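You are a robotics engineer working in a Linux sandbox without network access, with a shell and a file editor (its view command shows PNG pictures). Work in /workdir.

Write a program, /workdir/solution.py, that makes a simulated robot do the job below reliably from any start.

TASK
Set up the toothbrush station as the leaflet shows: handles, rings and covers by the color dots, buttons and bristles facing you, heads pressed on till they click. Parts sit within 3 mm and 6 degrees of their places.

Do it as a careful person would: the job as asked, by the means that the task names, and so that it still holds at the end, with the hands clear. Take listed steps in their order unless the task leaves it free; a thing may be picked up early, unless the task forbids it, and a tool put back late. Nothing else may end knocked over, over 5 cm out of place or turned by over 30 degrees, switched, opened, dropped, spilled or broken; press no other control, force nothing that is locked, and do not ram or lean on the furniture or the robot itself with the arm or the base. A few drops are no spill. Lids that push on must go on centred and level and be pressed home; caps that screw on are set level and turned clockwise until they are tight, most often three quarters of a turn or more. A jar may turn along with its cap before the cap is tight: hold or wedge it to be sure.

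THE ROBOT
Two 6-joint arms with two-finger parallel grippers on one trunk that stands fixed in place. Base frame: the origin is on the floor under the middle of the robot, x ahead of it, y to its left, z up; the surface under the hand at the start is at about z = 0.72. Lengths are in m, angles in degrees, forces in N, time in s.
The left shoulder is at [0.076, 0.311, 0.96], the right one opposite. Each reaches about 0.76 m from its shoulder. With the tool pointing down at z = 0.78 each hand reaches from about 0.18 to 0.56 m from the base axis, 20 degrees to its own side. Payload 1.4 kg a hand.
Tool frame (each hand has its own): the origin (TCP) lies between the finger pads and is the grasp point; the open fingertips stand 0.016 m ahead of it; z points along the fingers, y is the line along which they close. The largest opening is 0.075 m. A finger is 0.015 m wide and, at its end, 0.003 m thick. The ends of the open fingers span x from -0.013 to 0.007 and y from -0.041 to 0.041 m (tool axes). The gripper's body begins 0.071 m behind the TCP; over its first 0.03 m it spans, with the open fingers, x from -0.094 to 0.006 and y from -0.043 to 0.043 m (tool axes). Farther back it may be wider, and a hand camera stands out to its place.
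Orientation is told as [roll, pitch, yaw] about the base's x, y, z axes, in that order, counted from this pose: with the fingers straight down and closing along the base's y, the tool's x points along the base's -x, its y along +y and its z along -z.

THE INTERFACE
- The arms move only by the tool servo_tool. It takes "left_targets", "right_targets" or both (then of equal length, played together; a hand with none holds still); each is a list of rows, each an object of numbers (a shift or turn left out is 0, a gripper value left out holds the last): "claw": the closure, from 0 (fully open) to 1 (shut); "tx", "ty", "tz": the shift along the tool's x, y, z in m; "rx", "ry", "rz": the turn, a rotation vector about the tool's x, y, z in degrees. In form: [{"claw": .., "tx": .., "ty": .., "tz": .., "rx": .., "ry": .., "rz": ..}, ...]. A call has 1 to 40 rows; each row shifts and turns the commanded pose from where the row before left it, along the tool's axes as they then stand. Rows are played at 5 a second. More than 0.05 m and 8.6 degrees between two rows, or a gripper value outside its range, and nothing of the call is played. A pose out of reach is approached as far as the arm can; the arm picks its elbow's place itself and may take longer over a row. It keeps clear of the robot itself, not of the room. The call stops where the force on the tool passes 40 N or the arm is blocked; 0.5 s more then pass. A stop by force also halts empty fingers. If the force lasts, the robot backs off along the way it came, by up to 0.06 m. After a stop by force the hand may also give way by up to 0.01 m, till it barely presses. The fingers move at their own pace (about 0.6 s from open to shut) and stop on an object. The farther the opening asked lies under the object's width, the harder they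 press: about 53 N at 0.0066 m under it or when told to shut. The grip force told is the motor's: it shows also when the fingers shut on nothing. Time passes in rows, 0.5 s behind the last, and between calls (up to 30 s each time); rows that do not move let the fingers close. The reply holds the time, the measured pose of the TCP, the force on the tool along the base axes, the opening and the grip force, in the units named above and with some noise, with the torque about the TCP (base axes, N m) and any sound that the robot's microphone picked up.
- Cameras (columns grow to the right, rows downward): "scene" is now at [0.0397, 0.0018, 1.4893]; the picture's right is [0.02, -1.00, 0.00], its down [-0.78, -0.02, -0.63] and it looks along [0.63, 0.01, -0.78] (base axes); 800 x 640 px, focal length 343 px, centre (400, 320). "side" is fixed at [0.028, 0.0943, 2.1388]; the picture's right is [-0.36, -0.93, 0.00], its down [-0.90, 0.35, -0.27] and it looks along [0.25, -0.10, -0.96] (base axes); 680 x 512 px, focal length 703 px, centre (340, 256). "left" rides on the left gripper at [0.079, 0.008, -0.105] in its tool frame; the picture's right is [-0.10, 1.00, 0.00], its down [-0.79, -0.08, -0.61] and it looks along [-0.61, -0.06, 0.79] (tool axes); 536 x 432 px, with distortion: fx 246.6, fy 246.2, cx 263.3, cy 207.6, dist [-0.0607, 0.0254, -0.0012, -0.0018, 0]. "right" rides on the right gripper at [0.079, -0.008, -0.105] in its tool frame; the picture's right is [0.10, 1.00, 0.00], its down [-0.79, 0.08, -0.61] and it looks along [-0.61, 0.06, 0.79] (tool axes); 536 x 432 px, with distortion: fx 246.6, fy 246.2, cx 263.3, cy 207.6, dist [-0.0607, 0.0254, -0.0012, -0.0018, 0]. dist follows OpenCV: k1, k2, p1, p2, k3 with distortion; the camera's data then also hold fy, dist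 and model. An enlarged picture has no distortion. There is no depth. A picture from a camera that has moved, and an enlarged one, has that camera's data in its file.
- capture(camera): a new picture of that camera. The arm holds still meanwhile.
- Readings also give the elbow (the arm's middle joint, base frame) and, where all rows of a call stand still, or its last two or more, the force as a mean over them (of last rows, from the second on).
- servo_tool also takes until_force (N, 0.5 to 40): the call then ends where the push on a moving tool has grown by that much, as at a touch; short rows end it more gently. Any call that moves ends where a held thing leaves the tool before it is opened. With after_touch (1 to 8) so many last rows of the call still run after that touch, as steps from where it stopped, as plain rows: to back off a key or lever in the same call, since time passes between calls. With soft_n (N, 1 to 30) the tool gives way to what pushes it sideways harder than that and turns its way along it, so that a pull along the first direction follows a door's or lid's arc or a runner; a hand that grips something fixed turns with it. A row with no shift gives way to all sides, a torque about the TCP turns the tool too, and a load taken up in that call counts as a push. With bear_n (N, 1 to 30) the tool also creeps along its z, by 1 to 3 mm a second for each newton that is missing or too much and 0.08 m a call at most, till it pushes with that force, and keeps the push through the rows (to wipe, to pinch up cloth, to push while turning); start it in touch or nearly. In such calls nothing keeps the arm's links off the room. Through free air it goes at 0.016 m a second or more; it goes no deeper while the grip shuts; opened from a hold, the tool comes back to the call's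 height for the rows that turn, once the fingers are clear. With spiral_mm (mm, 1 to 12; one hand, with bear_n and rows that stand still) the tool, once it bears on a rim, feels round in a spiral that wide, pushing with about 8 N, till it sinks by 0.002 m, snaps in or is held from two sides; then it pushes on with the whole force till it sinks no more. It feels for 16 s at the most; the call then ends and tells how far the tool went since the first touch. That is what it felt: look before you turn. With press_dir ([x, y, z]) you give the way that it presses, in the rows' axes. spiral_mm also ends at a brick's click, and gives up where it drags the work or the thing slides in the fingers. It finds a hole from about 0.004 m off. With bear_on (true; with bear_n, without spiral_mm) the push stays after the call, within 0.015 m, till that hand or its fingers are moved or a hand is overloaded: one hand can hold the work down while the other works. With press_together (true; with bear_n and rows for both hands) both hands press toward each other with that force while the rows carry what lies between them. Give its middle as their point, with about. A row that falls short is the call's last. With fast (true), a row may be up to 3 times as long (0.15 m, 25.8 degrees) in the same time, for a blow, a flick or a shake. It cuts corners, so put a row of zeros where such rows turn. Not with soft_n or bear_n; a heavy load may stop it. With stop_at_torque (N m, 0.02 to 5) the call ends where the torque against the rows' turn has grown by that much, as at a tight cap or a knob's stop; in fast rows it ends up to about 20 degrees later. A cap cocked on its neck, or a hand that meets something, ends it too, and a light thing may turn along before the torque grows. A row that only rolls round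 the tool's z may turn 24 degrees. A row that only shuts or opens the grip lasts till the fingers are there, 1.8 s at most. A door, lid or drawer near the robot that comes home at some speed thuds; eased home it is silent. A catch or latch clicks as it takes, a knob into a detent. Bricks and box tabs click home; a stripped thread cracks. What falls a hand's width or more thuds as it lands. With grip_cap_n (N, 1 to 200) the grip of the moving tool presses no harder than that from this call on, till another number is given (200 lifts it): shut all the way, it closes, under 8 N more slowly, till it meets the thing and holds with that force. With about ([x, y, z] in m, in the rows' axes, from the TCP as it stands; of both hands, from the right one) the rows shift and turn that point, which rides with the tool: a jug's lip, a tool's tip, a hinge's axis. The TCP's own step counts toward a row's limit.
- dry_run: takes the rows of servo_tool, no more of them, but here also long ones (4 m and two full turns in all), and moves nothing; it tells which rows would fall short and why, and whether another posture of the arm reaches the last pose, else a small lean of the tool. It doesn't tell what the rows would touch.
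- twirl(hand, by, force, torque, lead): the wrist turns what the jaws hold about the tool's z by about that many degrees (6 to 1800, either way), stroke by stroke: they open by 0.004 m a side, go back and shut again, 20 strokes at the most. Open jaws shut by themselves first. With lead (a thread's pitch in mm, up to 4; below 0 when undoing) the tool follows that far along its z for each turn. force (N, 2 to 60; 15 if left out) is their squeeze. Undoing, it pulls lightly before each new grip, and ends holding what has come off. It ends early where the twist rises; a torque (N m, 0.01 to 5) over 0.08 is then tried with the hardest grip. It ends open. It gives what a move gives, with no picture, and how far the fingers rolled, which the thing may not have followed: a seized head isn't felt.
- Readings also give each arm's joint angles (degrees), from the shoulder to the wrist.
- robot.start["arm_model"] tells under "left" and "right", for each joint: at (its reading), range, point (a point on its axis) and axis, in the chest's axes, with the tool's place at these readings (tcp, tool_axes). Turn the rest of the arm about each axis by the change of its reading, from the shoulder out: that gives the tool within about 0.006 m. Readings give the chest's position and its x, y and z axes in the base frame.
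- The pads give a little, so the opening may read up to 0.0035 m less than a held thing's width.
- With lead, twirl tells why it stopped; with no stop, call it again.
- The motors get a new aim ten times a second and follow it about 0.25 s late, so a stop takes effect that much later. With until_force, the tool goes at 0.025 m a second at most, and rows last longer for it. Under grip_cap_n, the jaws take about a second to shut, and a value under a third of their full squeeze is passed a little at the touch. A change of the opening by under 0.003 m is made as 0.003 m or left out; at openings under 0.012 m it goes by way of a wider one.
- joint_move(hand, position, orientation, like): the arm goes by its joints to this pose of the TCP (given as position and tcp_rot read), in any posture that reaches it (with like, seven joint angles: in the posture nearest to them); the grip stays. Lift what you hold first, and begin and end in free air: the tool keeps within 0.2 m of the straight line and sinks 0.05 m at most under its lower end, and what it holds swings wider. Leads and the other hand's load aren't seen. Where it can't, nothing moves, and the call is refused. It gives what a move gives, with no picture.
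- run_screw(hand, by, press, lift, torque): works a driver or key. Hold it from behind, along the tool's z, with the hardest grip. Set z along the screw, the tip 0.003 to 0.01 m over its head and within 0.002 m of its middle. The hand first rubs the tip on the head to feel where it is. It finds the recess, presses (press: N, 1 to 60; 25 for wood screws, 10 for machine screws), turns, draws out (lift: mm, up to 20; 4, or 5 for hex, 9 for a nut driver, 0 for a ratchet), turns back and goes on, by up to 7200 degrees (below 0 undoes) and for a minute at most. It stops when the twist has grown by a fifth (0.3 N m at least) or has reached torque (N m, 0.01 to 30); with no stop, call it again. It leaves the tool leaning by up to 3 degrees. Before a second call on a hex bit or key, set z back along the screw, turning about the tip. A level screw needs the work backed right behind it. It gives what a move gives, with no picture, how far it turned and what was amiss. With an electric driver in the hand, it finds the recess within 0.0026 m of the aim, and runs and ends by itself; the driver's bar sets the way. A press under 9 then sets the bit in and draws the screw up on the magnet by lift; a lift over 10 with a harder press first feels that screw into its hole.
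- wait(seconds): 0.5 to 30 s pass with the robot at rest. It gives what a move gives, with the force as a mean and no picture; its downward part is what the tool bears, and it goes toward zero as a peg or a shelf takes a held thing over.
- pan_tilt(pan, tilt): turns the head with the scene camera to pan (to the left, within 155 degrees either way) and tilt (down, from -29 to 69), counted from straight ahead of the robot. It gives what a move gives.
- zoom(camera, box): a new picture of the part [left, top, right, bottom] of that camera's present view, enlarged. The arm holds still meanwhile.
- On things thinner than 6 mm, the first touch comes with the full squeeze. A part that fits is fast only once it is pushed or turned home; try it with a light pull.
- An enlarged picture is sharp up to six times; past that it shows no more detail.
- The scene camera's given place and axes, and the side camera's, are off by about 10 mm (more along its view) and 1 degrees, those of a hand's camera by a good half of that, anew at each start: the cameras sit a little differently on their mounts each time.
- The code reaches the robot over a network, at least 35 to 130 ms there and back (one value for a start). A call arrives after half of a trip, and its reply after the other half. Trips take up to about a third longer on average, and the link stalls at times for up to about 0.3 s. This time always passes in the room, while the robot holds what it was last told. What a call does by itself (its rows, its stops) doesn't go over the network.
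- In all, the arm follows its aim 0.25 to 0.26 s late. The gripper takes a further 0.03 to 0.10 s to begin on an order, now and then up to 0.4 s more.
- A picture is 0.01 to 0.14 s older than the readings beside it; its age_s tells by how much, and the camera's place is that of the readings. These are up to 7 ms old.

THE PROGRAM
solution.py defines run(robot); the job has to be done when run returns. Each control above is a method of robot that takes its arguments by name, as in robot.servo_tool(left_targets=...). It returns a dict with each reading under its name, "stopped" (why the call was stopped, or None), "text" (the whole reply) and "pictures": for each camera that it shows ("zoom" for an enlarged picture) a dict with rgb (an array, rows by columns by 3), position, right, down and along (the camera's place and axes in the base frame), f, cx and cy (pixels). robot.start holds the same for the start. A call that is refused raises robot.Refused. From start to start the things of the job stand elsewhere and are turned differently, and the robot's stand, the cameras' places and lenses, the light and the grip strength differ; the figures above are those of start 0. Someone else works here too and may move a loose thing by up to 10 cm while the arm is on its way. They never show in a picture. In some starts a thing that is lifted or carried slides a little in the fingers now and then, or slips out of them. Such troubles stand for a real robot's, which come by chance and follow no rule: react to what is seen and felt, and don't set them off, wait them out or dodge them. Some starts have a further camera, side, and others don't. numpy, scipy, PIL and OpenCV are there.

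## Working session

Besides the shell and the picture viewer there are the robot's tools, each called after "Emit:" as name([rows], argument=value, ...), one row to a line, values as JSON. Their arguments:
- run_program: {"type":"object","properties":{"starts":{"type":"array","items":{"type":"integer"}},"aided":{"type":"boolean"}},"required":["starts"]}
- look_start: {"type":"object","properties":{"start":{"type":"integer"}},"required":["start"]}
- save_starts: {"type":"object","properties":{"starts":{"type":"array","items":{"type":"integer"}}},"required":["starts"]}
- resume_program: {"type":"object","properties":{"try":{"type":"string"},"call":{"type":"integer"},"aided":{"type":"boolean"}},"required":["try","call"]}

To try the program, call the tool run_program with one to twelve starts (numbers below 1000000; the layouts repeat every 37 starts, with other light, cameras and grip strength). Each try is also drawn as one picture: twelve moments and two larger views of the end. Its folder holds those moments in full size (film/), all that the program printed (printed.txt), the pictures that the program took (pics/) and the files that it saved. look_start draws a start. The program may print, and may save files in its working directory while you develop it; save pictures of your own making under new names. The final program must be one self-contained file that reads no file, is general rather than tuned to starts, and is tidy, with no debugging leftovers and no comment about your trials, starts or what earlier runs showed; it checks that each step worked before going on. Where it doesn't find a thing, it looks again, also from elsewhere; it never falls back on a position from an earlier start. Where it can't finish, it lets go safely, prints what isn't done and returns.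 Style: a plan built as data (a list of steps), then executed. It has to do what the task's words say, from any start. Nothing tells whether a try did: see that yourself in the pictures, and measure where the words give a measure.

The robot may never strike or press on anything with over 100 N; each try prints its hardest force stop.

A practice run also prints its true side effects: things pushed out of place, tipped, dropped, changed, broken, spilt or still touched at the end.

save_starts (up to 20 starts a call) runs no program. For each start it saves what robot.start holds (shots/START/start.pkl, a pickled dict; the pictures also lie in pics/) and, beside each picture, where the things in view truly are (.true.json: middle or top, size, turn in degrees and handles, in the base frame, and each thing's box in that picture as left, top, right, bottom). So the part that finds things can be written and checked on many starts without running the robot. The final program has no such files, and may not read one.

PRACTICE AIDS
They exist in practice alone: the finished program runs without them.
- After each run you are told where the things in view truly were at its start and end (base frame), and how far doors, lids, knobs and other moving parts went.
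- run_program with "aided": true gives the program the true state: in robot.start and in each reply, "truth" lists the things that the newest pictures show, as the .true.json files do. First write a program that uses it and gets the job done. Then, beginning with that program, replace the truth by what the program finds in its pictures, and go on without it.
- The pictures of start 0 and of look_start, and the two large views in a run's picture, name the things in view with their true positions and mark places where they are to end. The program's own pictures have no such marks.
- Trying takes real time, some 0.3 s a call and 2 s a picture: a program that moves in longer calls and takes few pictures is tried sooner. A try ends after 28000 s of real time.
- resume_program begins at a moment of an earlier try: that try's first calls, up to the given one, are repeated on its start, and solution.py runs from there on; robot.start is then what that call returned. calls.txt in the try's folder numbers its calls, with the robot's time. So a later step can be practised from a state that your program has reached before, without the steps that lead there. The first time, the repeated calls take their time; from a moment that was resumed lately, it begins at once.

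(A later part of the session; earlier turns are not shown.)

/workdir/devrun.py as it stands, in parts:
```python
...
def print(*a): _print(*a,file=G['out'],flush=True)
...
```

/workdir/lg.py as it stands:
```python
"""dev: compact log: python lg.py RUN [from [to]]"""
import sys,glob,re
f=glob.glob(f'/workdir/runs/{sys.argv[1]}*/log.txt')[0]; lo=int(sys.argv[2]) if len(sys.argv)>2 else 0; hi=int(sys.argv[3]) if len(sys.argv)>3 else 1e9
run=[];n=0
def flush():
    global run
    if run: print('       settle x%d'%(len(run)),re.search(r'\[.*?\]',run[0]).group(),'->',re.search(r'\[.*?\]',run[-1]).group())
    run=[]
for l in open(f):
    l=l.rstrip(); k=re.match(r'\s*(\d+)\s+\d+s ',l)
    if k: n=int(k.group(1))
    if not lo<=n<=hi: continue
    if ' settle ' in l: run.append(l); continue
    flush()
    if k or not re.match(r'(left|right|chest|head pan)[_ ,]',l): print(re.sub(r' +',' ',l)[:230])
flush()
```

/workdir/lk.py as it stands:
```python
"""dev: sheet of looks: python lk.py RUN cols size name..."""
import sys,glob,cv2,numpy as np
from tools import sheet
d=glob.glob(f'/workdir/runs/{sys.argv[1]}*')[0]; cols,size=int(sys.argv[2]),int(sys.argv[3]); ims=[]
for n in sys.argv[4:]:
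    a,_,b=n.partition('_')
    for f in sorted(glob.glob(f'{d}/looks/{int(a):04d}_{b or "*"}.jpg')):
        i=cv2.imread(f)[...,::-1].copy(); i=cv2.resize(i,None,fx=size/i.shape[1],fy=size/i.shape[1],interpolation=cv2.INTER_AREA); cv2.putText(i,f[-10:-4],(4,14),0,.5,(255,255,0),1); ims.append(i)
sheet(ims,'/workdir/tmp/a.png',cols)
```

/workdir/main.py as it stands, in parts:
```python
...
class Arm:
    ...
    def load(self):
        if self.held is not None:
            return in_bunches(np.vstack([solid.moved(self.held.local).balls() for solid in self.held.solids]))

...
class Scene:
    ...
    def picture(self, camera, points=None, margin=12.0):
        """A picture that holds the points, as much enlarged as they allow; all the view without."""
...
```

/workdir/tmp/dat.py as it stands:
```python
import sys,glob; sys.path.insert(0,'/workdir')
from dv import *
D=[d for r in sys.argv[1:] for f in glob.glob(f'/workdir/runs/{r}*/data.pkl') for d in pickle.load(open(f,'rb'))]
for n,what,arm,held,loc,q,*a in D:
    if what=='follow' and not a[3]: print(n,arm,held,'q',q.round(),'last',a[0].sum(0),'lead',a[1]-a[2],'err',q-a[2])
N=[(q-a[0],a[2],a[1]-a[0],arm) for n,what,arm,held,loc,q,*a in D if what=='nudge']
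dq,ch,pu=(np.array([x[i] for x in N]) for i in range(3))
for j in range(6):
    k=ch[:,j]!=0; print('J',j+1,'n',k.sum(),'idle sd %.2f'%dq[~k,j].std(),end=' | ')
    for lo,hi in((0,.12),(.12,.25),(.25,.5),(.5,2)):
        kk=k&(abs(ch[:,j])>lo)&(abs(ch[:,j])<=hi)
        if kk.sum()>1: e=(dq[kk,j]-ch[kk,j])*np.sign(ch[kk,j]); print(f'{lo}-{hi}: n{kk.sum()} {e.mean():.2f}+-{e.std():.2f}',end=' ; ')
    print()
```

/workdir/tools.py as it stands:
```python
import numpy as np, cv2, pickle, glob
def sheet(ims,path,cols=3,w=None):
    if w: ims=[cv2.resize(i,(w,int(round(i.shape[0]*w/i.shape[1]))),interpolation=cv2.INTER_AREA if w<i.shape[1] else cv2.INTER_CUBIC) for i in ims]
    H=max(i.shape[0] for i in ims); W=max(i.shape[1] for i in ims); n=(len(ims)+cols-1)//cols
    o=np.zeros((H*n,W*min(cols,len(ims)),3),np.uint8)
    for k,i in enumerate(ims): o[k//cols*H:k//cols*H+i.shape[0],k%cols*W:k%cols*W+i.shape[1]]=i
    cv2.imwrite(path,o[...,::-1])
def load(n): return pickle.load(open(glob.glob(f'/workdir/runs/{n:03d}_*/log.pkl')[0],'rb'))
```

Emit:
resume_program(try="015_start0", call=255, aided=true)

```text
start 0: the program ran to its end; ended at 585 s after 215 calls; force stops 0; side effects: none; picture: runs/016_start0/film.png
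truly, at the start (base frame, m): blue toothbrush handle middle [0.4, -0.294, 0.745], turned -90.0 degrees; blue name ring middle [0.579, 0.16, 0.743], turned -90.0 degrees; blue bristle cover middle [0.572, -0.335, 0.747], turned 139.0 degrees; green toothbrush handle middle [0.401, 0.321, 0.745], turned -90.0 degrees; green name ring middle [0.579, -0.252, 0.743], turned -90.0 degrees; green bristle cover middle [0.532, 0.291, 0.747], turned 0.0 degrees; pink toothbrush handle middle [0.401, 0.256, 0.745], turned -90.0 degrees; pink name ring middle [0.579, -0.2, 0.743], turned -90.0 degrees; pink bristle cover middle [0.572, 0.325, 0.747], turned -90.0 degrees; yellow toothbrush handle middle [0.4, -0.36, 0.745], turned -90.0 degrees; yellow name ring middle [0.579, 0.212, 0.743], turned -90.0 degrees; yellow bristle cover middle [0.517, -0.315, 0.747], turned -90.0 degrees; small toothpaste tube middle [0.346, 0.191, 0.781], turned -169.0 degrees; purple floss case middle [0.531, -0.022, 0.757], turned -96.0 degrees; red sand timer middle [0.383, -0.213, 0.767], turned -122.0 degrees; teal rinse cup middle [0.578, -0.133, 0.756], turned -176.0 degrees
truly, at the end (base frame, m): blue toothbrush handle middle [0.4, -0.293, 0.745], turned -89.0 degrees; blue name ring middle [0.579, 0.16, 0.743], turned -90.0 degrees; blue bristle cover middle [0.572, -0.335, 0.747], turned 139.0 degrees; green toothbrush handle middle [0.437, 0.011, 0.813], turned -91.0 degrees; green name ring middle [0.437, 0.011, 0.865], turned -50.0 degrees; green bristle cover middle [0.438, 0.011, 0.922], turned -38.0 degrees; pink toothbrush handle middle [0.4, 0.257, 0.745], turned -89.0 degrees; pink name ring middle [0.579, -0.2, 0.743], turned -90.0 degrees; pink bristle cover middle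 [0.572, 0.325, 0.747], turned -90.0 degrees; yellow toothbrush handle middle [0.401, -0.361, 0.745], turned -90.0 degrees; yellow name ring middle [0.579, 0.212, 0.743], turned -90.0 degrees; yellow bristle cover middle [0.517, -0.315, 0.747], turned -90.0 degrees; small toothpaste tube middle [0.37, 0.075, 0.789], turned 93.0 degrees; purple floss case middle [0.37, 0.01, 0.765], turned -89.0 degrees; red sand timer middle [0.371, -0.053, 0.775], turned -91.0 degrees; teal rinse cup middle [0.371, -0.113, 0.764], turned -158.0 degrees
```

```bash
cd /workdir && python lg.py 016
```

```text
 255 0s GRASP green head left cost 4.1 pitch 30 side 15 z 21 open 31 cpu 1
 255 0s travel right 28 15.2
 257 294s travel left 28 27.2
 259 299s look green head 0.92/182 | tool [0.2 -0.2 0.1 0.1 0.0 -0.0] green head [0.5 -0.2 0.0 0.0 0.1 0.4]
       settle x2 [1.5 -0.1 -0.1 0.2 0.2 0.3] -> [-0.2 0.3 0.0 0.1 -0.2 0.2]
 262 305s look green head 0.89/189 | tool [0.6 -0.6 -0.1 0.0 0.0 0.2] green head [0.1 0.8 0.0 -0.0 -0.0 0.3]
       settle x2 [-0.4 -2.4 -0.8 0.2 -0.2 0.1] -> [-0.3 -0.3 -0.7 -0.0 -0.2 0.2]
 265 308s gripped green head 12.6 37.9
 267 310s look green head 0.85/160 | tool [0.0 0.0 0.0 0.0 0.0 0.0] green head [-0.3 -0.1 0.1 -0.3 -0.2 -1.5]
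 267 310s travel left 28 14.0
 270 314s look st 0.95/624 green head 0.77/178 green handle 0.65/322 green ring 0.73/105 | tool [0.6 0.4 -0.8 0.1 0.3 -0.1] green head [0.0 0.2 0.0 0.3 -0.2 -0.7] green handle [0.2 0.1 0.0 0.1 -0.1 0.0]
       settle x5 [-0.0 1.2 0.1 0.0 -0.0 -0.3] -> [0.5 -0.3 0.3 -0.2 -0.2 0.1]
 277 321s look st 0.94/659 green head 0.86/80 green handle 0.64/309 green ring 0.82/105 | tool [-0.4 0.7 0.3 -0.1 0.0 -0.0] green head [0.1 -0.0 -0.0 0.0 -0.0 -0.1] green handle [0.1 0.0 0.0 -0.0 -0.0 0.0]
       settle x2 [1.2 1.2 0.3 -0.2 -0.1 0.0] -> [0.4 0.1 0.2 -0.3 -0.0 -0.1]
 280 322s look st 0.94/664 green head 0.98/86 green handle 0.65/309 green ring 0.86/104 | tool [0.2 -0.1 -0.1 0.0 0.1 -0.0] green head [0.0 0.0 -0.0 0.0 -0.0 -0.1] green handle [0.0 -0.0 0.0 -0.0 -0.0 -0.0]
       settle x1 [0.3 -0.2 0.2 -0.3 0.0 -0.1] -> [0.3 -0.2 0.2 -0.3 0.0 -0.1]
 280 322s lined up green head [0.7 -0.7 5.3 -0.5 0.0 -0.2]
 282 326s lowered green head [-0.6 0.1 -3.6 0.2 0.7 -0.2]
 284 326s look st 0.94/597 green head 0.83/144 green handle 0.59/276 green ring 0.88/88 | tool [-0.1 -0.0 -0.1 0.0 -0.0 -0.0] green head [0.5 0.1 -0.2 0.2 -0.5 -0.7] green handle [0.1 -0.0 -0.0 -0.1 0.2 -0.0]
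 284 326s seen green head [-0.6 -0.0 -3.7 0.4 0.0 -0.9]
 285 328s seated green head [2.5 -1.8 7.1 -0.1 -0.8 -0.7] [0.7, -1.0, 3.2]
 286 330s press 8 [0.0 2.4 1.3 2.0 -1.6 0.1] [-1.0, -0.2, 6.4] [-0.01, -0.09, -0.04] [32.6 28.9 112.4] time_s: 329.8
 287 331s press 14 [-0.0 4.3 2.4 2.9 -3.0 0.2] [0.9, -0.8, 12.9] [0.07, -0.08, -0.02] [28.3 30.8 109.5] time_s: 331.1
 288 332s press 20 [0.0 6.0 3.5 5.1 -4.5 0.0] [0.8, -0.2, 16.7] [0.04, -0.15, 0.02] [25.0 32.3 103.8] time_s: 332.5
heard: snap
 289 334s press 26 [0.0 8.1 4.9 6.6 -6.0 -0.0] [0.1, 0.2, 23.0] [0.0, -0.2, 0.03] [22.7 33.2 100.6] time_s: 333.9
 290 335s press 32 [0.1 9.6 6.3 8.3 -7.4 -0.0] [0.9, -0.3, 28.4] [-0.06, -0.31, 0.03] [20.9 33.6 94.8] time_s: 335.2
 291 337s pressed green head [-3.1 -0.2 -0.9 0.4 0.6 -0.9]
 297 344s look st 0.95/563 green head 0.78/200 green handle 0.49/209 green ring 0.86/28 | tool [0.3 -0.3 -0.4 0.1 0.1 -0.1] green head [0.6 -0.4 1.4 -1.0 0.1 -1.6]
 297 344s placed green head [-1.7 -0.3 0.9 -0.6 0.6 -2.4]
 297 344s == saved Step(sort='head', colour='green')
 297 344s GRASP green cover left cost 2.2 pitch 30 side -0 z 22 open 42 cpu 3
 298 345s travel left 28 25.0
 300 352s look green cover 0.88/110 | tool [0.8 -0.9 0.2 0.2 0.2 -0.0] green cover [0.4 0.8 -0.0 0.1 -0.0 -0.0]
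       settle x2 [1.5 -0.9 -0.0 -0.0 0.2 -0.0] -> [-0.4 -0.2 0.1 -0.2 -0.2 -0.0]
 303 357s look green cover 0.75/111 | tool [0.2 -0.2 -0.0 0.0 0.0 -0.0] green cover [0.2 0.2 0.0 0.0 0.0 0.0]
       settle x2 [-2.9 -2.7 -0.1 0.1 -0.3 0.0] -> [0.0 -0.2 -0.5 -0.2 0.1 0.0]
 306 361s gripped green cover 24.6 13.6
 308 364s look green cover 0.52/89 | tool [0.0 0.0 0.0 0.0 0.0 0.0] green cover [0.1 -0.1 0.2 -0.1 -0.4 0.0]
 308 364s travel left 28 13.1
 311 369s look st 0.99/627 green cover 0.71/128 green handle 0.42/184 green head 0.76/282 green ring 0.95/16 | tool [0.5 0.8 -0.6 -0.2 0.2 -0.1] green cover [0.2 -0.0 -0.1 -0.2 -0.3 -0.0] green handle [0.0 0.1 -0.1 -0.1 -0.2 0.1]
       settle x4 [1.4 1.6 0.4 0.0 -0.3 0.0] -> [-0.2 -0.3 -0.3 -0.2 -0.1 0.0]
 316 373s look st 0.99/612 green cover 0.70/125 green handle 0.46/184 green head 0.76/211 green ring 0.90/16 | tool [0.2 0.7 0.1 -0.1 0.0 -0.1] green cover [0.0 -0.0 0.0 -0.1 -0.1 -0.0] green handle [-0.1 0.1 0.0 0.1 -0.1 -0.0]
       settle x2 [-0.2 1.2 -0.4 -0.3 -0.1 0.0] -> [0.1 0.4 -0.3 -0.5 -0.1 0.0]
 319 375s look st 0.99/606 green cover 0.67/127 green handle 0.52/184 green head 0.78/211 green ring 0.90/16 | tool [0.2 -0.1 0.2 0.0 0.1 -0.0] green cover [0.1 -0.0 -0.0 -0.0 -0.1 -0.0] green handle [-0.1 0.1 -0.0 0.0 0.0 -0.2]
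       settle x1 [0.1 0.2 -0.4 -0.5 -0.2 0.0] -> [0.1 0.2 -0.4 -0.5 -0.2 0.0]
 319 375s lined up green cover [0.2 0.1 3.0 -1.0 -0.3 1.7]
 321 378s lowered green cover [-0.3 -0.2 -5.4 -1.0 0.7 1.6]
 323 378s look st 0.98/520 green cover 0.72/126 green handle 0.52/184 green head 0.79/163 green ring 0.98/16 | tool [-0.3 0.1 -0.3 0.0 -0.1 -0.0] green cover [-0.2 0.0 0.1 -0.0 0.2 0.0] green handle [-0.1 0.1 -0.1 0.0 0.0 -0.4]
 323 378s seen green cover [-0.4 -0.1 -4.8 -1.0 0.9 2.0]
 324 382s seated green cover [1.0 -0.1 1.2 -1.0 0.1 2.0] [-0.5, 0.9, -0.2]
 330 387s look st 0.99/708 green cover 0.93/171 green handle 0.52/184 green head 0.93/87 green ring 0.80/16 | tool [-0.3 -0.5 -0.9 0.2 -0.1 -0.1] green cover [-1.4 -0.2 0.4 0.7 -0.5 -0.0]
 330 387s placed green cover [-0.3 -0.0 1.8 -0.4 -0.2 -37.9]
 truth green bristle cover 330 [0.438, 0.011, 0.922] -38.0 0
 330 387s == saved Step(sort='cover', colour='green')
 330 387s GRASP floss right cost 6.8 pitch 30 side -90 z 44 open 33 cpu 6
 330 387s travel left 28 23.8
 332 393s travel right 28 22.1
 334 398s look st 1.00/22 floss 0.90/154 | tool [1.5 -0.2 -0.2 0.0 0.2 0.2] floss [2.4 -0.1 -0.1 -0.2 0.2 6.8]
       settle x2 [0.6 0.8 -0.4 1.1 0.2 2.0] -> [0.5 0.0 -0.4 1.1 0.1 1.6]
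 338 404s look st 1.00/72 floss 0.71/100 | tool [0.3 -0.5 -0.1 -0.0 -0.1 -0.0] floss [0.1 -0.2 -0.0 -0.0 0.1 0.0]
       settle x2 [0.1 -1.7 -0.7 0.1 0.0 -0.0] -> [0.4 -0.3 -0.6 0.0 -0.0 0.1]
 341 408s gripped floss 15.6 15.8
 343 410s look st 1.00/145 floss 0.72/98 | tool [0.7 -0.2 0.4 0.0 0.1 0.0] floss [-0.3 0.2 1.2 0.7 0.3 -0.5]
 343 410s travel right 18 7.8
 346 420s look st 0.98/1106 floss 0.66/174 green handle 0.48/105 | tool [0.3 0.5 -0.0 -0.2 0.1 0.0] floss [-0.2 1.6 1.1 0.3 0.2 0.2]
       settle x5 [2.2 2.0 0.1 0.3 -0.0 0.2] -> [-0.1 0.3 0.3 -0.2 0.5 0.2]
 352 426s look st 0.97/1010 floss 0.71/144 | tool [-0.0 0.1 -0.0 -0.0 -0.0 -0.0] floss [-0.0 0.0 0.0 -0.0 0.1 0.1]
       settle x1 [0.3 0.4 0.3 -0.2 0.6 0.4] -> [0.3 0.4 0.3 -0.2 0.6 0.4]
 352 426s lined up floss [-1.9 -1.5 5.7 -0.4 1.2 0.5]
 355 431s lowered floss [0.5 0.7 -5.2 0.4 0.3 0.4]
 357 431s look st 0.98/943 floss 0.63/100 green handle 0.15/35 | tool [0.2 -0.2 -0.3 0.0 -0.0 -0.0] floss [-0.1 0.3 -0.5 0.2 0.1 0.0]
 357 431s seen floss [0.2 1.3 -5.6 0.6 0.4 0.5]
 358 434s seated floss [0.7 0.5 0.5 0.6 0.5 0.6] [0.2, -0.1, 0.3]
 364 440s look st 0.98/1142 floss 0.91/127 | tool [-0.1 0.2 0.2 0.0 -0.0 0.1] floss [-0.2 -0.1 -0.5 0.3 0.2 0.0]
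 364 440s placed floss [-0.1 -0.7 0.1 1.1 -1.2 -179.4]
 truth purple floss case 364 [0.37, 0.01, 0.765] -89.0 0
 364 440s == saved Step(sort='floss', colour=None)
 364 440s GRASP cup right cost 2.5 pitch 20 side 15 z 45 open 57 cpu 13
 365 441s travel right 28 1.5
 367 448s look cup 0.94/274 | tool [0.4 1.5 0.4 -0.4 0.1 0.1] cup [0.1 -1.0 0.1 -0.1 -0.1 0.0]
       settle x2 [-0.2 1.9 -0.1 -0.3 -0.0 -0.0] -> [0.2 0.0 -0.1 0.1 0.0 -0.0]
 370 452s look cup 0.75/257 | tool [0.9 0.2 0.6 -0.0 0.1 -0.0] cup [0.6 -0.1 0.3 -0.0 -0.0 0.0]
       settle x1 [0.6 0.8 -0.1 0.1 0.0 -0.0] -> [0.6 0.8 -0.1 0.1 0.0 -0.0]
 372 455s gripped cup 38.1 7.6
 374 457s look cup 0.58/240 | tool [0.0 0.0 0.0 0.0 0.0 0.0] cup [-1.0 -0.8 1.9 -0.3 -0.8 0.0]
 374 457s travel right 28 16.0
 377 462s look st 1.00/1130 cup 0.48/298 green handle 0.52/184 floss 0.85/131 green cover 0.94/19 green head 0.85/55 green ring 0.90/16 | tool [-0.8 -1.4 -0.7 0.1 -0.2 0.1] cup [-0.0 -0.3 1.6 -0.6 0.3 0.0]
       settle x5 [-0.6 -2.1 0.0 -0.4 0.3 -0.0] -> [0.6 0.6 0.1 0.0 -0.4 0.0]
 383 467s look st 0.99/974 cup 0.42/223 green handle 0.51/184 floss 0.88/104 green head 0.86/45 green ring 1.00/16 | tool [0.1 -0.1 -0.2 -0.0 -0.0 0.1] cup [0.0 -0.0 0.0 -0.0 -0.0 -0.0]
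       settle x1 [0.3 0.3 0.1 0.1 -0.4 0.0] -> [0.3 0.3 0.1 0.1 -0.4 0.0]
 383 467s lined up cup [3.0 0.8 5.0 0.1 -0.9 0.5]
 384 469s lowered cup [-0.6 -0.5 -1.9 -0.1 0.2 0.4]
 386 469s look st 0.99/919 cup 0.40/292 green handle 0.50/184 floss 0.89/129 green head 0.91/55 green ring 1.00/16 | tool [-0.2 0.6 -0.1 -0.1 0.0 -0.1] cup [0.5 0.2 0.6 0.4 -1.1 -0.0]
 386 469s seen cup [-0.0 0.3 -1.1 0.3 -0.9 0.5]
       settle x4 [-3.2 0.7 -0.3 0.1 -0.1 0.0] -> [-0.5 -0.1 -0.2 0.1 -0.2 0.0]
 392 475s look st 0.99/959 cup 0.35/243 green handle 0.50/184 floss 0.89/104 green head 0.86/45 green ring 1.00/16 | tool [0.2 -0.1 0.1 0.0 0.0 0.0] cup [-0.0 0.0 -0.0 0.0 0.0 0.0]
       settle x1 [-0.6 -0.4 -0.3 0.0 -0.2 0.0] -> [-0.6 -0.4 -0.3 0.0 -0.2 0.0]
 392 475s lined up cup [1.6 0.2 3.5 0.1 -0.4 0.4]
 394 479s lowered cup [-0.4 -0.2 -3.9 -0.1 0.4 0.4]
 396 479s look st 0.98/968 cup 0.49/232 green handle 0.51/184 floss 0.89/129 green head 0.91/55 green ring 1.00/16 | tool [-0.5 0.0 -0.3 -0.0 -0.1 -0.0] cup [0.5 0.3 -0.0 0.2 -0.4 -0.0]
 396 479s seen cup [0.5 0.2 -3.5 0.2 -0.1 0.4]
 397 482s seated cup [0.5 0.6 0.8 0.3 -0.3 0.4] [-1.8, -0.6, 0.0]
 403 488s look st 0.97/876 cup 0.64/275 green handle 0.53/184 floss 0.89/90 green head 0.89/44 green ring 0.90/16 | tool [0.2 0.7 0.2 0.0 0.0 -0.1] cup [-0.4 -0.4 -1.6 -0.3 0.3 -0.0]
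 403 488s placed cup [0.3 0.2 -0.7 0.0 0.1 20.4]
 truth teal rinse cup 403 [0.371, -0.113, 0.764] -158.0 0
 403 488s == saved Step(sort='cup', colour=None)
 403 488s GRASP timer right cost 0.7 pitch 30 side 15 z 69 open 37 cpu 16
 404 490s travel right 28 20.4
 406 493s look st 1.00/138 timer 0.59/172 | tool [-0.5 0.4 -0.0 -0.2 -0.1 0.1] timer [-0.0 -0.1 0.1 0.0 0.0 0.0]
       settle x2 [0.7 0.8 0.1 -0.1 0.1 0.0] -> [0.3 -0.1 0.2 0.0 0.0 0.0]
 409 498s look st 0.99/150 timer 0.47/173 | tool [-0.4 -0.2 -0.3 -0.0 -0.0 0.0] timer [0.1 0.0 -0.1 0.1 -0.0 -0.0]
       settle x1 [-0.0 0.1 -0.1 0.1 -0.1 0.0] -> [-0.0 0.1 -0.1 0.1 -0.1 0.0]
 411 501s gripped timer 19.2 14.5
 413 504s look st 1.00/231 timer 0.52/155 | tool [0.3 -0.8 0.1 0.1 0.0 0.1] timer [0.2 -0.1 0.1 -0.2 -0.0 0.0]
 413 504s travel right 28 16.0
 416 508s look st 0.98/1362 timer 0.38/210 green handle 0.52/247 cup 0.68/308 floss 0.83/174 green cover 0.89/21 green head 0.85/55 green ring 0.67/16 | tool [0.3 -0.6 -0.2 0.2 0.1 0.0] timer [-0.5 -0.7 0.2 -0.4 0.2 0.0]
       settle x7 [-2.3 -1.2 -0.2 -0.3 0.3 -0.0] -> [-0.2 0.0 0.1 -0.1 -0.3 0.0]
 424 516s look st 0.98/1029 timer 0.31/168 green handle 0.47/193 cup 0.57/236 floss 0.83/145 green head 0.93/47 green ring 0.90/16 | tool [0.3 0.2 0.0 -0.0 0.1 -0.0] timer [0.1 -0.0 -0.1 -0.0 -0.0 -0.0]
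       settle x1 [-0.6 0.3 0.0 -0.1 -0.3 0.0] -> [-0.6 0.3 0.0 -0.1 -0.3 0.0]
 424 516s lined up timer [2.1 0.5 4.6 -0.3 -0.6 0.5]
 426 519s lowered timer [-1.2 -0.2 -4.6 -0.5 0.6 0.5]
 428 519s look st 0.97/1115 timer 0.38/137 green handle 0.49/176 cup 0.59/230 floss 0.77/175 green head 0.88/55 green ring 0.80/16 | tool [-0.0 -0.2 -0.1 0.0 -0.1 0.0] timer [-1.4 -0.3 -0.1 -0.2 1.1 0.0]
 428 519s seen timer [-2.4 -0.7 -4.6 -0.7 1.6 0.5]
 429 522s seated timer [-1.2 -0.1 0.2 -0.7 1.7 0.5] [-1.5, -0.9, 1.2]
 435 528s look st 0.97/1060 timer 0.68/111 green handle 0.41/222 cup 0.68/158 floss 0.76/168 green head 0.85/55 green ring 0.60/16 | tool [-0.1 0.9 -0.0 -0.0 0.0 -0.2] timer [-0.4 0.2 0.2 0.6 -0.6 0.0]
 435 528s placed timer [-1.3 -0.9 0.6 -0.4 1.0 30.5]
 truth red sand timer 435 [0.371, -0.053, 0.775] -91.0 0
 435 528s == saved Step(sort='timer', colour=None)
 435 528s GRASP tube left cost 2.8 pitch 30 side -90 z 51 open 45 cpu 19
 435 528s travel right 28 19.9
 437 535s travel left 28 23.8
 439 540s look st 1.00/88 tube 0.71/228 | tool [-0.6 -0.5 -0.6 0.1 -0.0 -0.1] tube [-0.1 -0.5 -0.6 -0.2 0.0 -0.8]
       settle x2 [0.9 -0.7 -0.2 0.0 0.2 -0.2] -> [0.0 0.4 -0.1 -0.2 0.0 -0.2]
 442 548s look st 0.92/119 tube 0.75/258 | tool [0.5 -1.2 -0.4 0.2 0.1 0.1] tube [-0.0 -0.2 -0.2 0.2 0.2 -0.4]
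       settle x2 [-0.2 -2.8 -0.6 0.0 -0.1 -0.2] -> [0.1 -0.4 -0.7 -0.2 -0.1 -0.1]
 445 553s gripped tube 21.3 9.9
 447 556s look st 1.00/139 tube 0.69/200 | tool [-0.5 1.1 0.4 -0.2 -0.1 -0.1] tube [-1.3 -0.3 -0.7 0.3 1.0 -3.2]
 447 556s travel left 28 16.0
 450 561s look st 0.97/1281 tube 0.56/249 green handle 0.61/391 floss 0.84/90 timer 0.28/90 green cover 0.83/32 green head 0.74/67 green ring 0.88/27 | tool [1.1 1.1 -1.2 -0.1 0.2 -0.2] tube [2.4 1.9 1.0 0.7 -1.6 -0.4]
       settle x7 [2.5 3.4 -0.1 0.5 -0.9 0.1] -> [0.1 -0.4 0.6 -0.2 -0.4 0.4]
 458 569s look st 0.94/961 tube 0.51/195 green handle 0.52/230 floss 0.76/90 timer 0.30/90 green head 0.87/50 green ring 0.80/16 | tool [-0.1 -0.3 0.4 0.1 -0.0 0.1] tube [-0.0 0.2 -0.0 0.1 0.0 -0.0]
       settle x1 [-0.1 -0.8 0.5 -0.2 -0.4 0.3] -> [-0.1 -0.8 0.5 -0.2 -0.4 0.3]
 458 569s lined up tube [2.9 -2.2 6.4 -0.4 -0.7 0.4]
 461 574s lowered tube [-0.5 -0.5 -5.7 0.5 0.5 0.4]
 463 574s look st 0.94/950 tube 0.55/133 green handle 0.48/258 floss 0.76/90 timer 0.32/90 green cover 1.00/18 green head 0.88/55 green ring 0.90/16 | tool [0.5 0.2 -0.4 -0.0 -0.1 -0.0] tube [-0.0 0.1 0.1 -0.1 -0.0 0.1]
 463 574s seen tube [-0.3 0.2 -5.4 0.3 0.5 0.6]
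 464 577s seated tube [-0.6 0.0 0.0 0.1 0.1 0.4] [-2.2, 1.7, -1.3]
 470 585s look st 0.97/1361 tube 0.80/124 green handle 0.43/366 cup 0.49/105 floss 0.84/115 timer 0.29/146 green cover 1.00/18 green head 0.84/55 green ring 0.70/16 | tool [-0.5 0.1 0.1 -0.0 0.0 0.1] tube [-0.1 -0.0 -0.2 -0.0 -0.1
 470 585s placed tube [-0.6 -0.0 0.0 -0.0 0.0 1.1]
 truth small toothpaste tube 470 [0.37, 0.075, 0.789] 93.0 0
 470 585s == saved Step(sort='tube', colour=None)
cpu 21
```

```bash
cd /workdir && python lk.py 016 3 620 297 330_1 386_0 424_0 470_1; python - <<'E'
import pickle
L=pickle.load(open('/workdir/runs/016_start0/calls.pkl','rb'))
for n,name,kw,r in L:
    t=r.get('text','')
    ex=[l for l in t.split('\n') if not l.startswith(('left_','right_','time_s','chest','head pan','left joints','right joints'))]
    if ex and name=='servo_tool': print(n,ex,[k for k in r if 'heard' in k or 'sound' in k])
E
```

```text
288 ['heard: snap'] ['heard']
```

View /workdir/tmp/a.png

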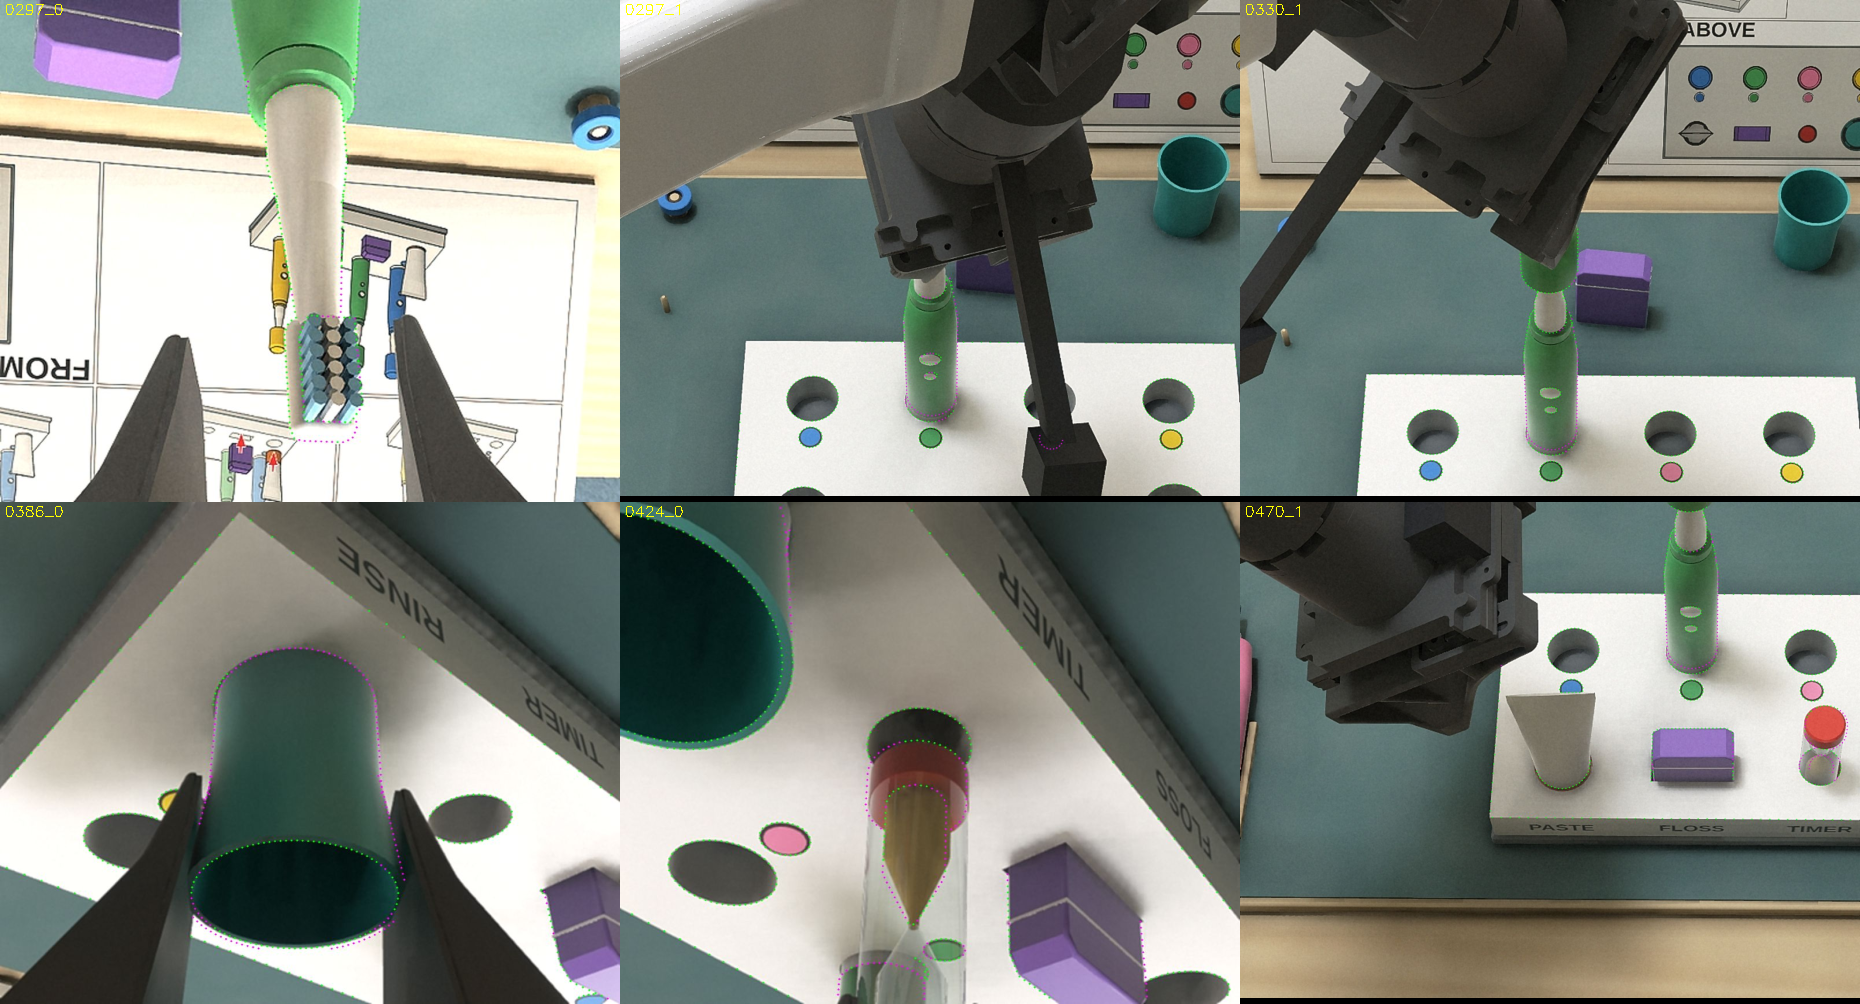

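```bash
cd /workdir
python tmp/layouts.py | grep -v '^==' | sed -e 's/[a-z]* handle([^)]*); //g' -e 's/[a-z]* ring([^)]*); //g' -e 's/0\.\([0-9]\)/\1/g' -e 's/ t0)/)/g' -e 's/ cover//g' | cut -c1-330; python tmp/layouts.py | grep '^==' | cut -c1-50; python -c "
import json;t=json.load(open('/workdir/shots/5/pics/000_scene.true.json'));print([k for k in t]);print([x for x in t['things'] if 'timer' in x['name'] or 'pink bristle' in x['name']])"
```

```text
    purple case(131 -002 757 y-96); blue(172 -315 747 y139); green(131 311 747 y0); pink(171 345 747 y-90); yellow(117 -295 747 y-90); teal cup(178 -113 756 y-176); red timer(-017 -194 767 y-122); small tube(-055 210 781 y-169)
    purple case(194 -148 757 y-176); blue(166 -351 747 y-143); green(116 295 747 y-90); pink(133 397 747 y92); yellow(117 -295 747 y-90); teal cup(270 -262 744 y90); red timer(-063 -173 767 y60); small tube(061 180 781 y-156)
    purple case(166 023 757 y-102); blue(152 -368 747 y-169); green(116 295 747 y-90); pink(186 319 747 y68); yellow(117 -295 747 y-90); teal cup(-041 -182 756 y95); red timer(027 -184 767 y97); small tube(-072 217 781 y-147)
    purple case(143 019 757 y-152); blue(195 -353 747 y47); green(116 295 747 y-90); pink(196 311 747 y144); yellow(131 -319 747 y-168); teal cup(012 -175 756 y156); red timer(-045 -219 767 y-94); small tube(-058 201 781 y-54)
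    purple case(053 -170 757 y123); blue(149 -349 747 y38); green(120 313 747 y7); pink(162 420 732 y-180 t90); yellow(117 -295 747 y-90); teal cup(122 003 756 y59); red timer(-047 -219 767 y148); small tube(039 195 781 y165)
    purple case(097 079 757 y97); blue(203 -384 747 y162); green(116 295 747 y-90); pink(191 426 732 y1 t90); yellow(148 -298 747 y159); teal cup(175 037 756 y-176); red timer(232 -096 757 y109 t45); small tube(000 224 781 y38)
    purple case(176 -007 757 y-33); blue(197 -319 747 y-35); green(116 295 747 y-90); pink(157 315 747 y-73); yellow(112 -278 747 y8); teal cup(195 -079 756 y-54); red timer(054 -206 767 y-14); small tube(055 207 781 y168)
    purple case(106 025 757 y-123); blue(223 -380 732 y85 t90); green(116 295 747 y-90); pink(167 420 735 y-148); yellow(117 -295 747 y-90); teal cup(150 -072 756 y-96); red timer(-063 -165 767 y40); small tube(-016 224 781 y-105)
    purple case(116 045 757 y5); blue(194 -387 747 y114); green(116 295 747 y-90); pink(193 369 747 y-4); yellow(125 -309 747 y-167); teal cup(167 -037 756 y79); red timer(275 -255 755 y-120); small tube(-079 197 781 y-52)
    purple case(128 091 757 y0); blue(180 -365 747 y-147); green(116 295 747 y-90); pink(140 349 747 y-90); yellow(161 -282 747 y162); teal cup(119 022 756 y70); red timer(184 -100 767 y149); small tube(-076 190 781 y130)
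    purple case(170 075 757 y22); blue(141 -375 747 y171); green(116 295 747 y-90); pink(156 337 747 y-63); yellow(113 -275 747 y101); teal cup(163 000 756 y-135); red timer(048 -178 767 y103); small tube(169 274 781 y-10)
    purple case(127 103 757 y-153); blue(134 -339 747 y12); green(115 322 747 y140); pink(177 432 733 y2 t90); yellow(117 -295 747 y-90); teal cup(186 083 756 y97); red timer(173 -012 767 y-116); small tube(-068 201 781 y-114)
== start 0 origin [ 0.4  -0.02] yaw -0.1 cams ['sc
== start 1 origin [ 0.3  -0.02] yaw -0.1 cams ['sc
== start 2 origin [ 0.35 -0.02] yaw -0.1 cams ['sc
== start 3 origin [ 0.35 -0.02] yaw -0.1 cams ['sc
== start 4 origin [ 0.4  -0.02] yaw -0.0 cams ['sc
== start 5 origin [0.35 0.03] yaw -0.1 cams ['scen
== start 6 origin [0.4  0.03] yaw -0.1 cams ['scen
== start 7 origin [ 0.35 -0.07] yaw -0.1 cams ['sc
== start 8 origin [ 0.4  -0.02] yaw -0.1 cams ['sc
== start 9 origin [0.4  0.03] yaw -0.1 cams ['scen
== start 10 origin [ 0.3  -0.07] yaw -0.1 cams ['s
== start 11 origin [ 0.35 -0.07] yaw -0.1 cams ['s
['time_s', 'things']
[{'name': 'pink bristle cover', 'centre': [0.542, 0.456, 0.732], 'size': [0.025, 0.025, 0.031], 'yaw': 1.0, 'tilt': 90, 'foot_top_z': [0.717, 0.748]}, {'name': 'red sand timer', 'centre': [0.582, -0.066, 0.757], 'size': [0.02, 0.02, 0.07], 'yaw': 109.0, 'tilt': 45, 'foot_top_z': [0.722, 0.791]}]
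```

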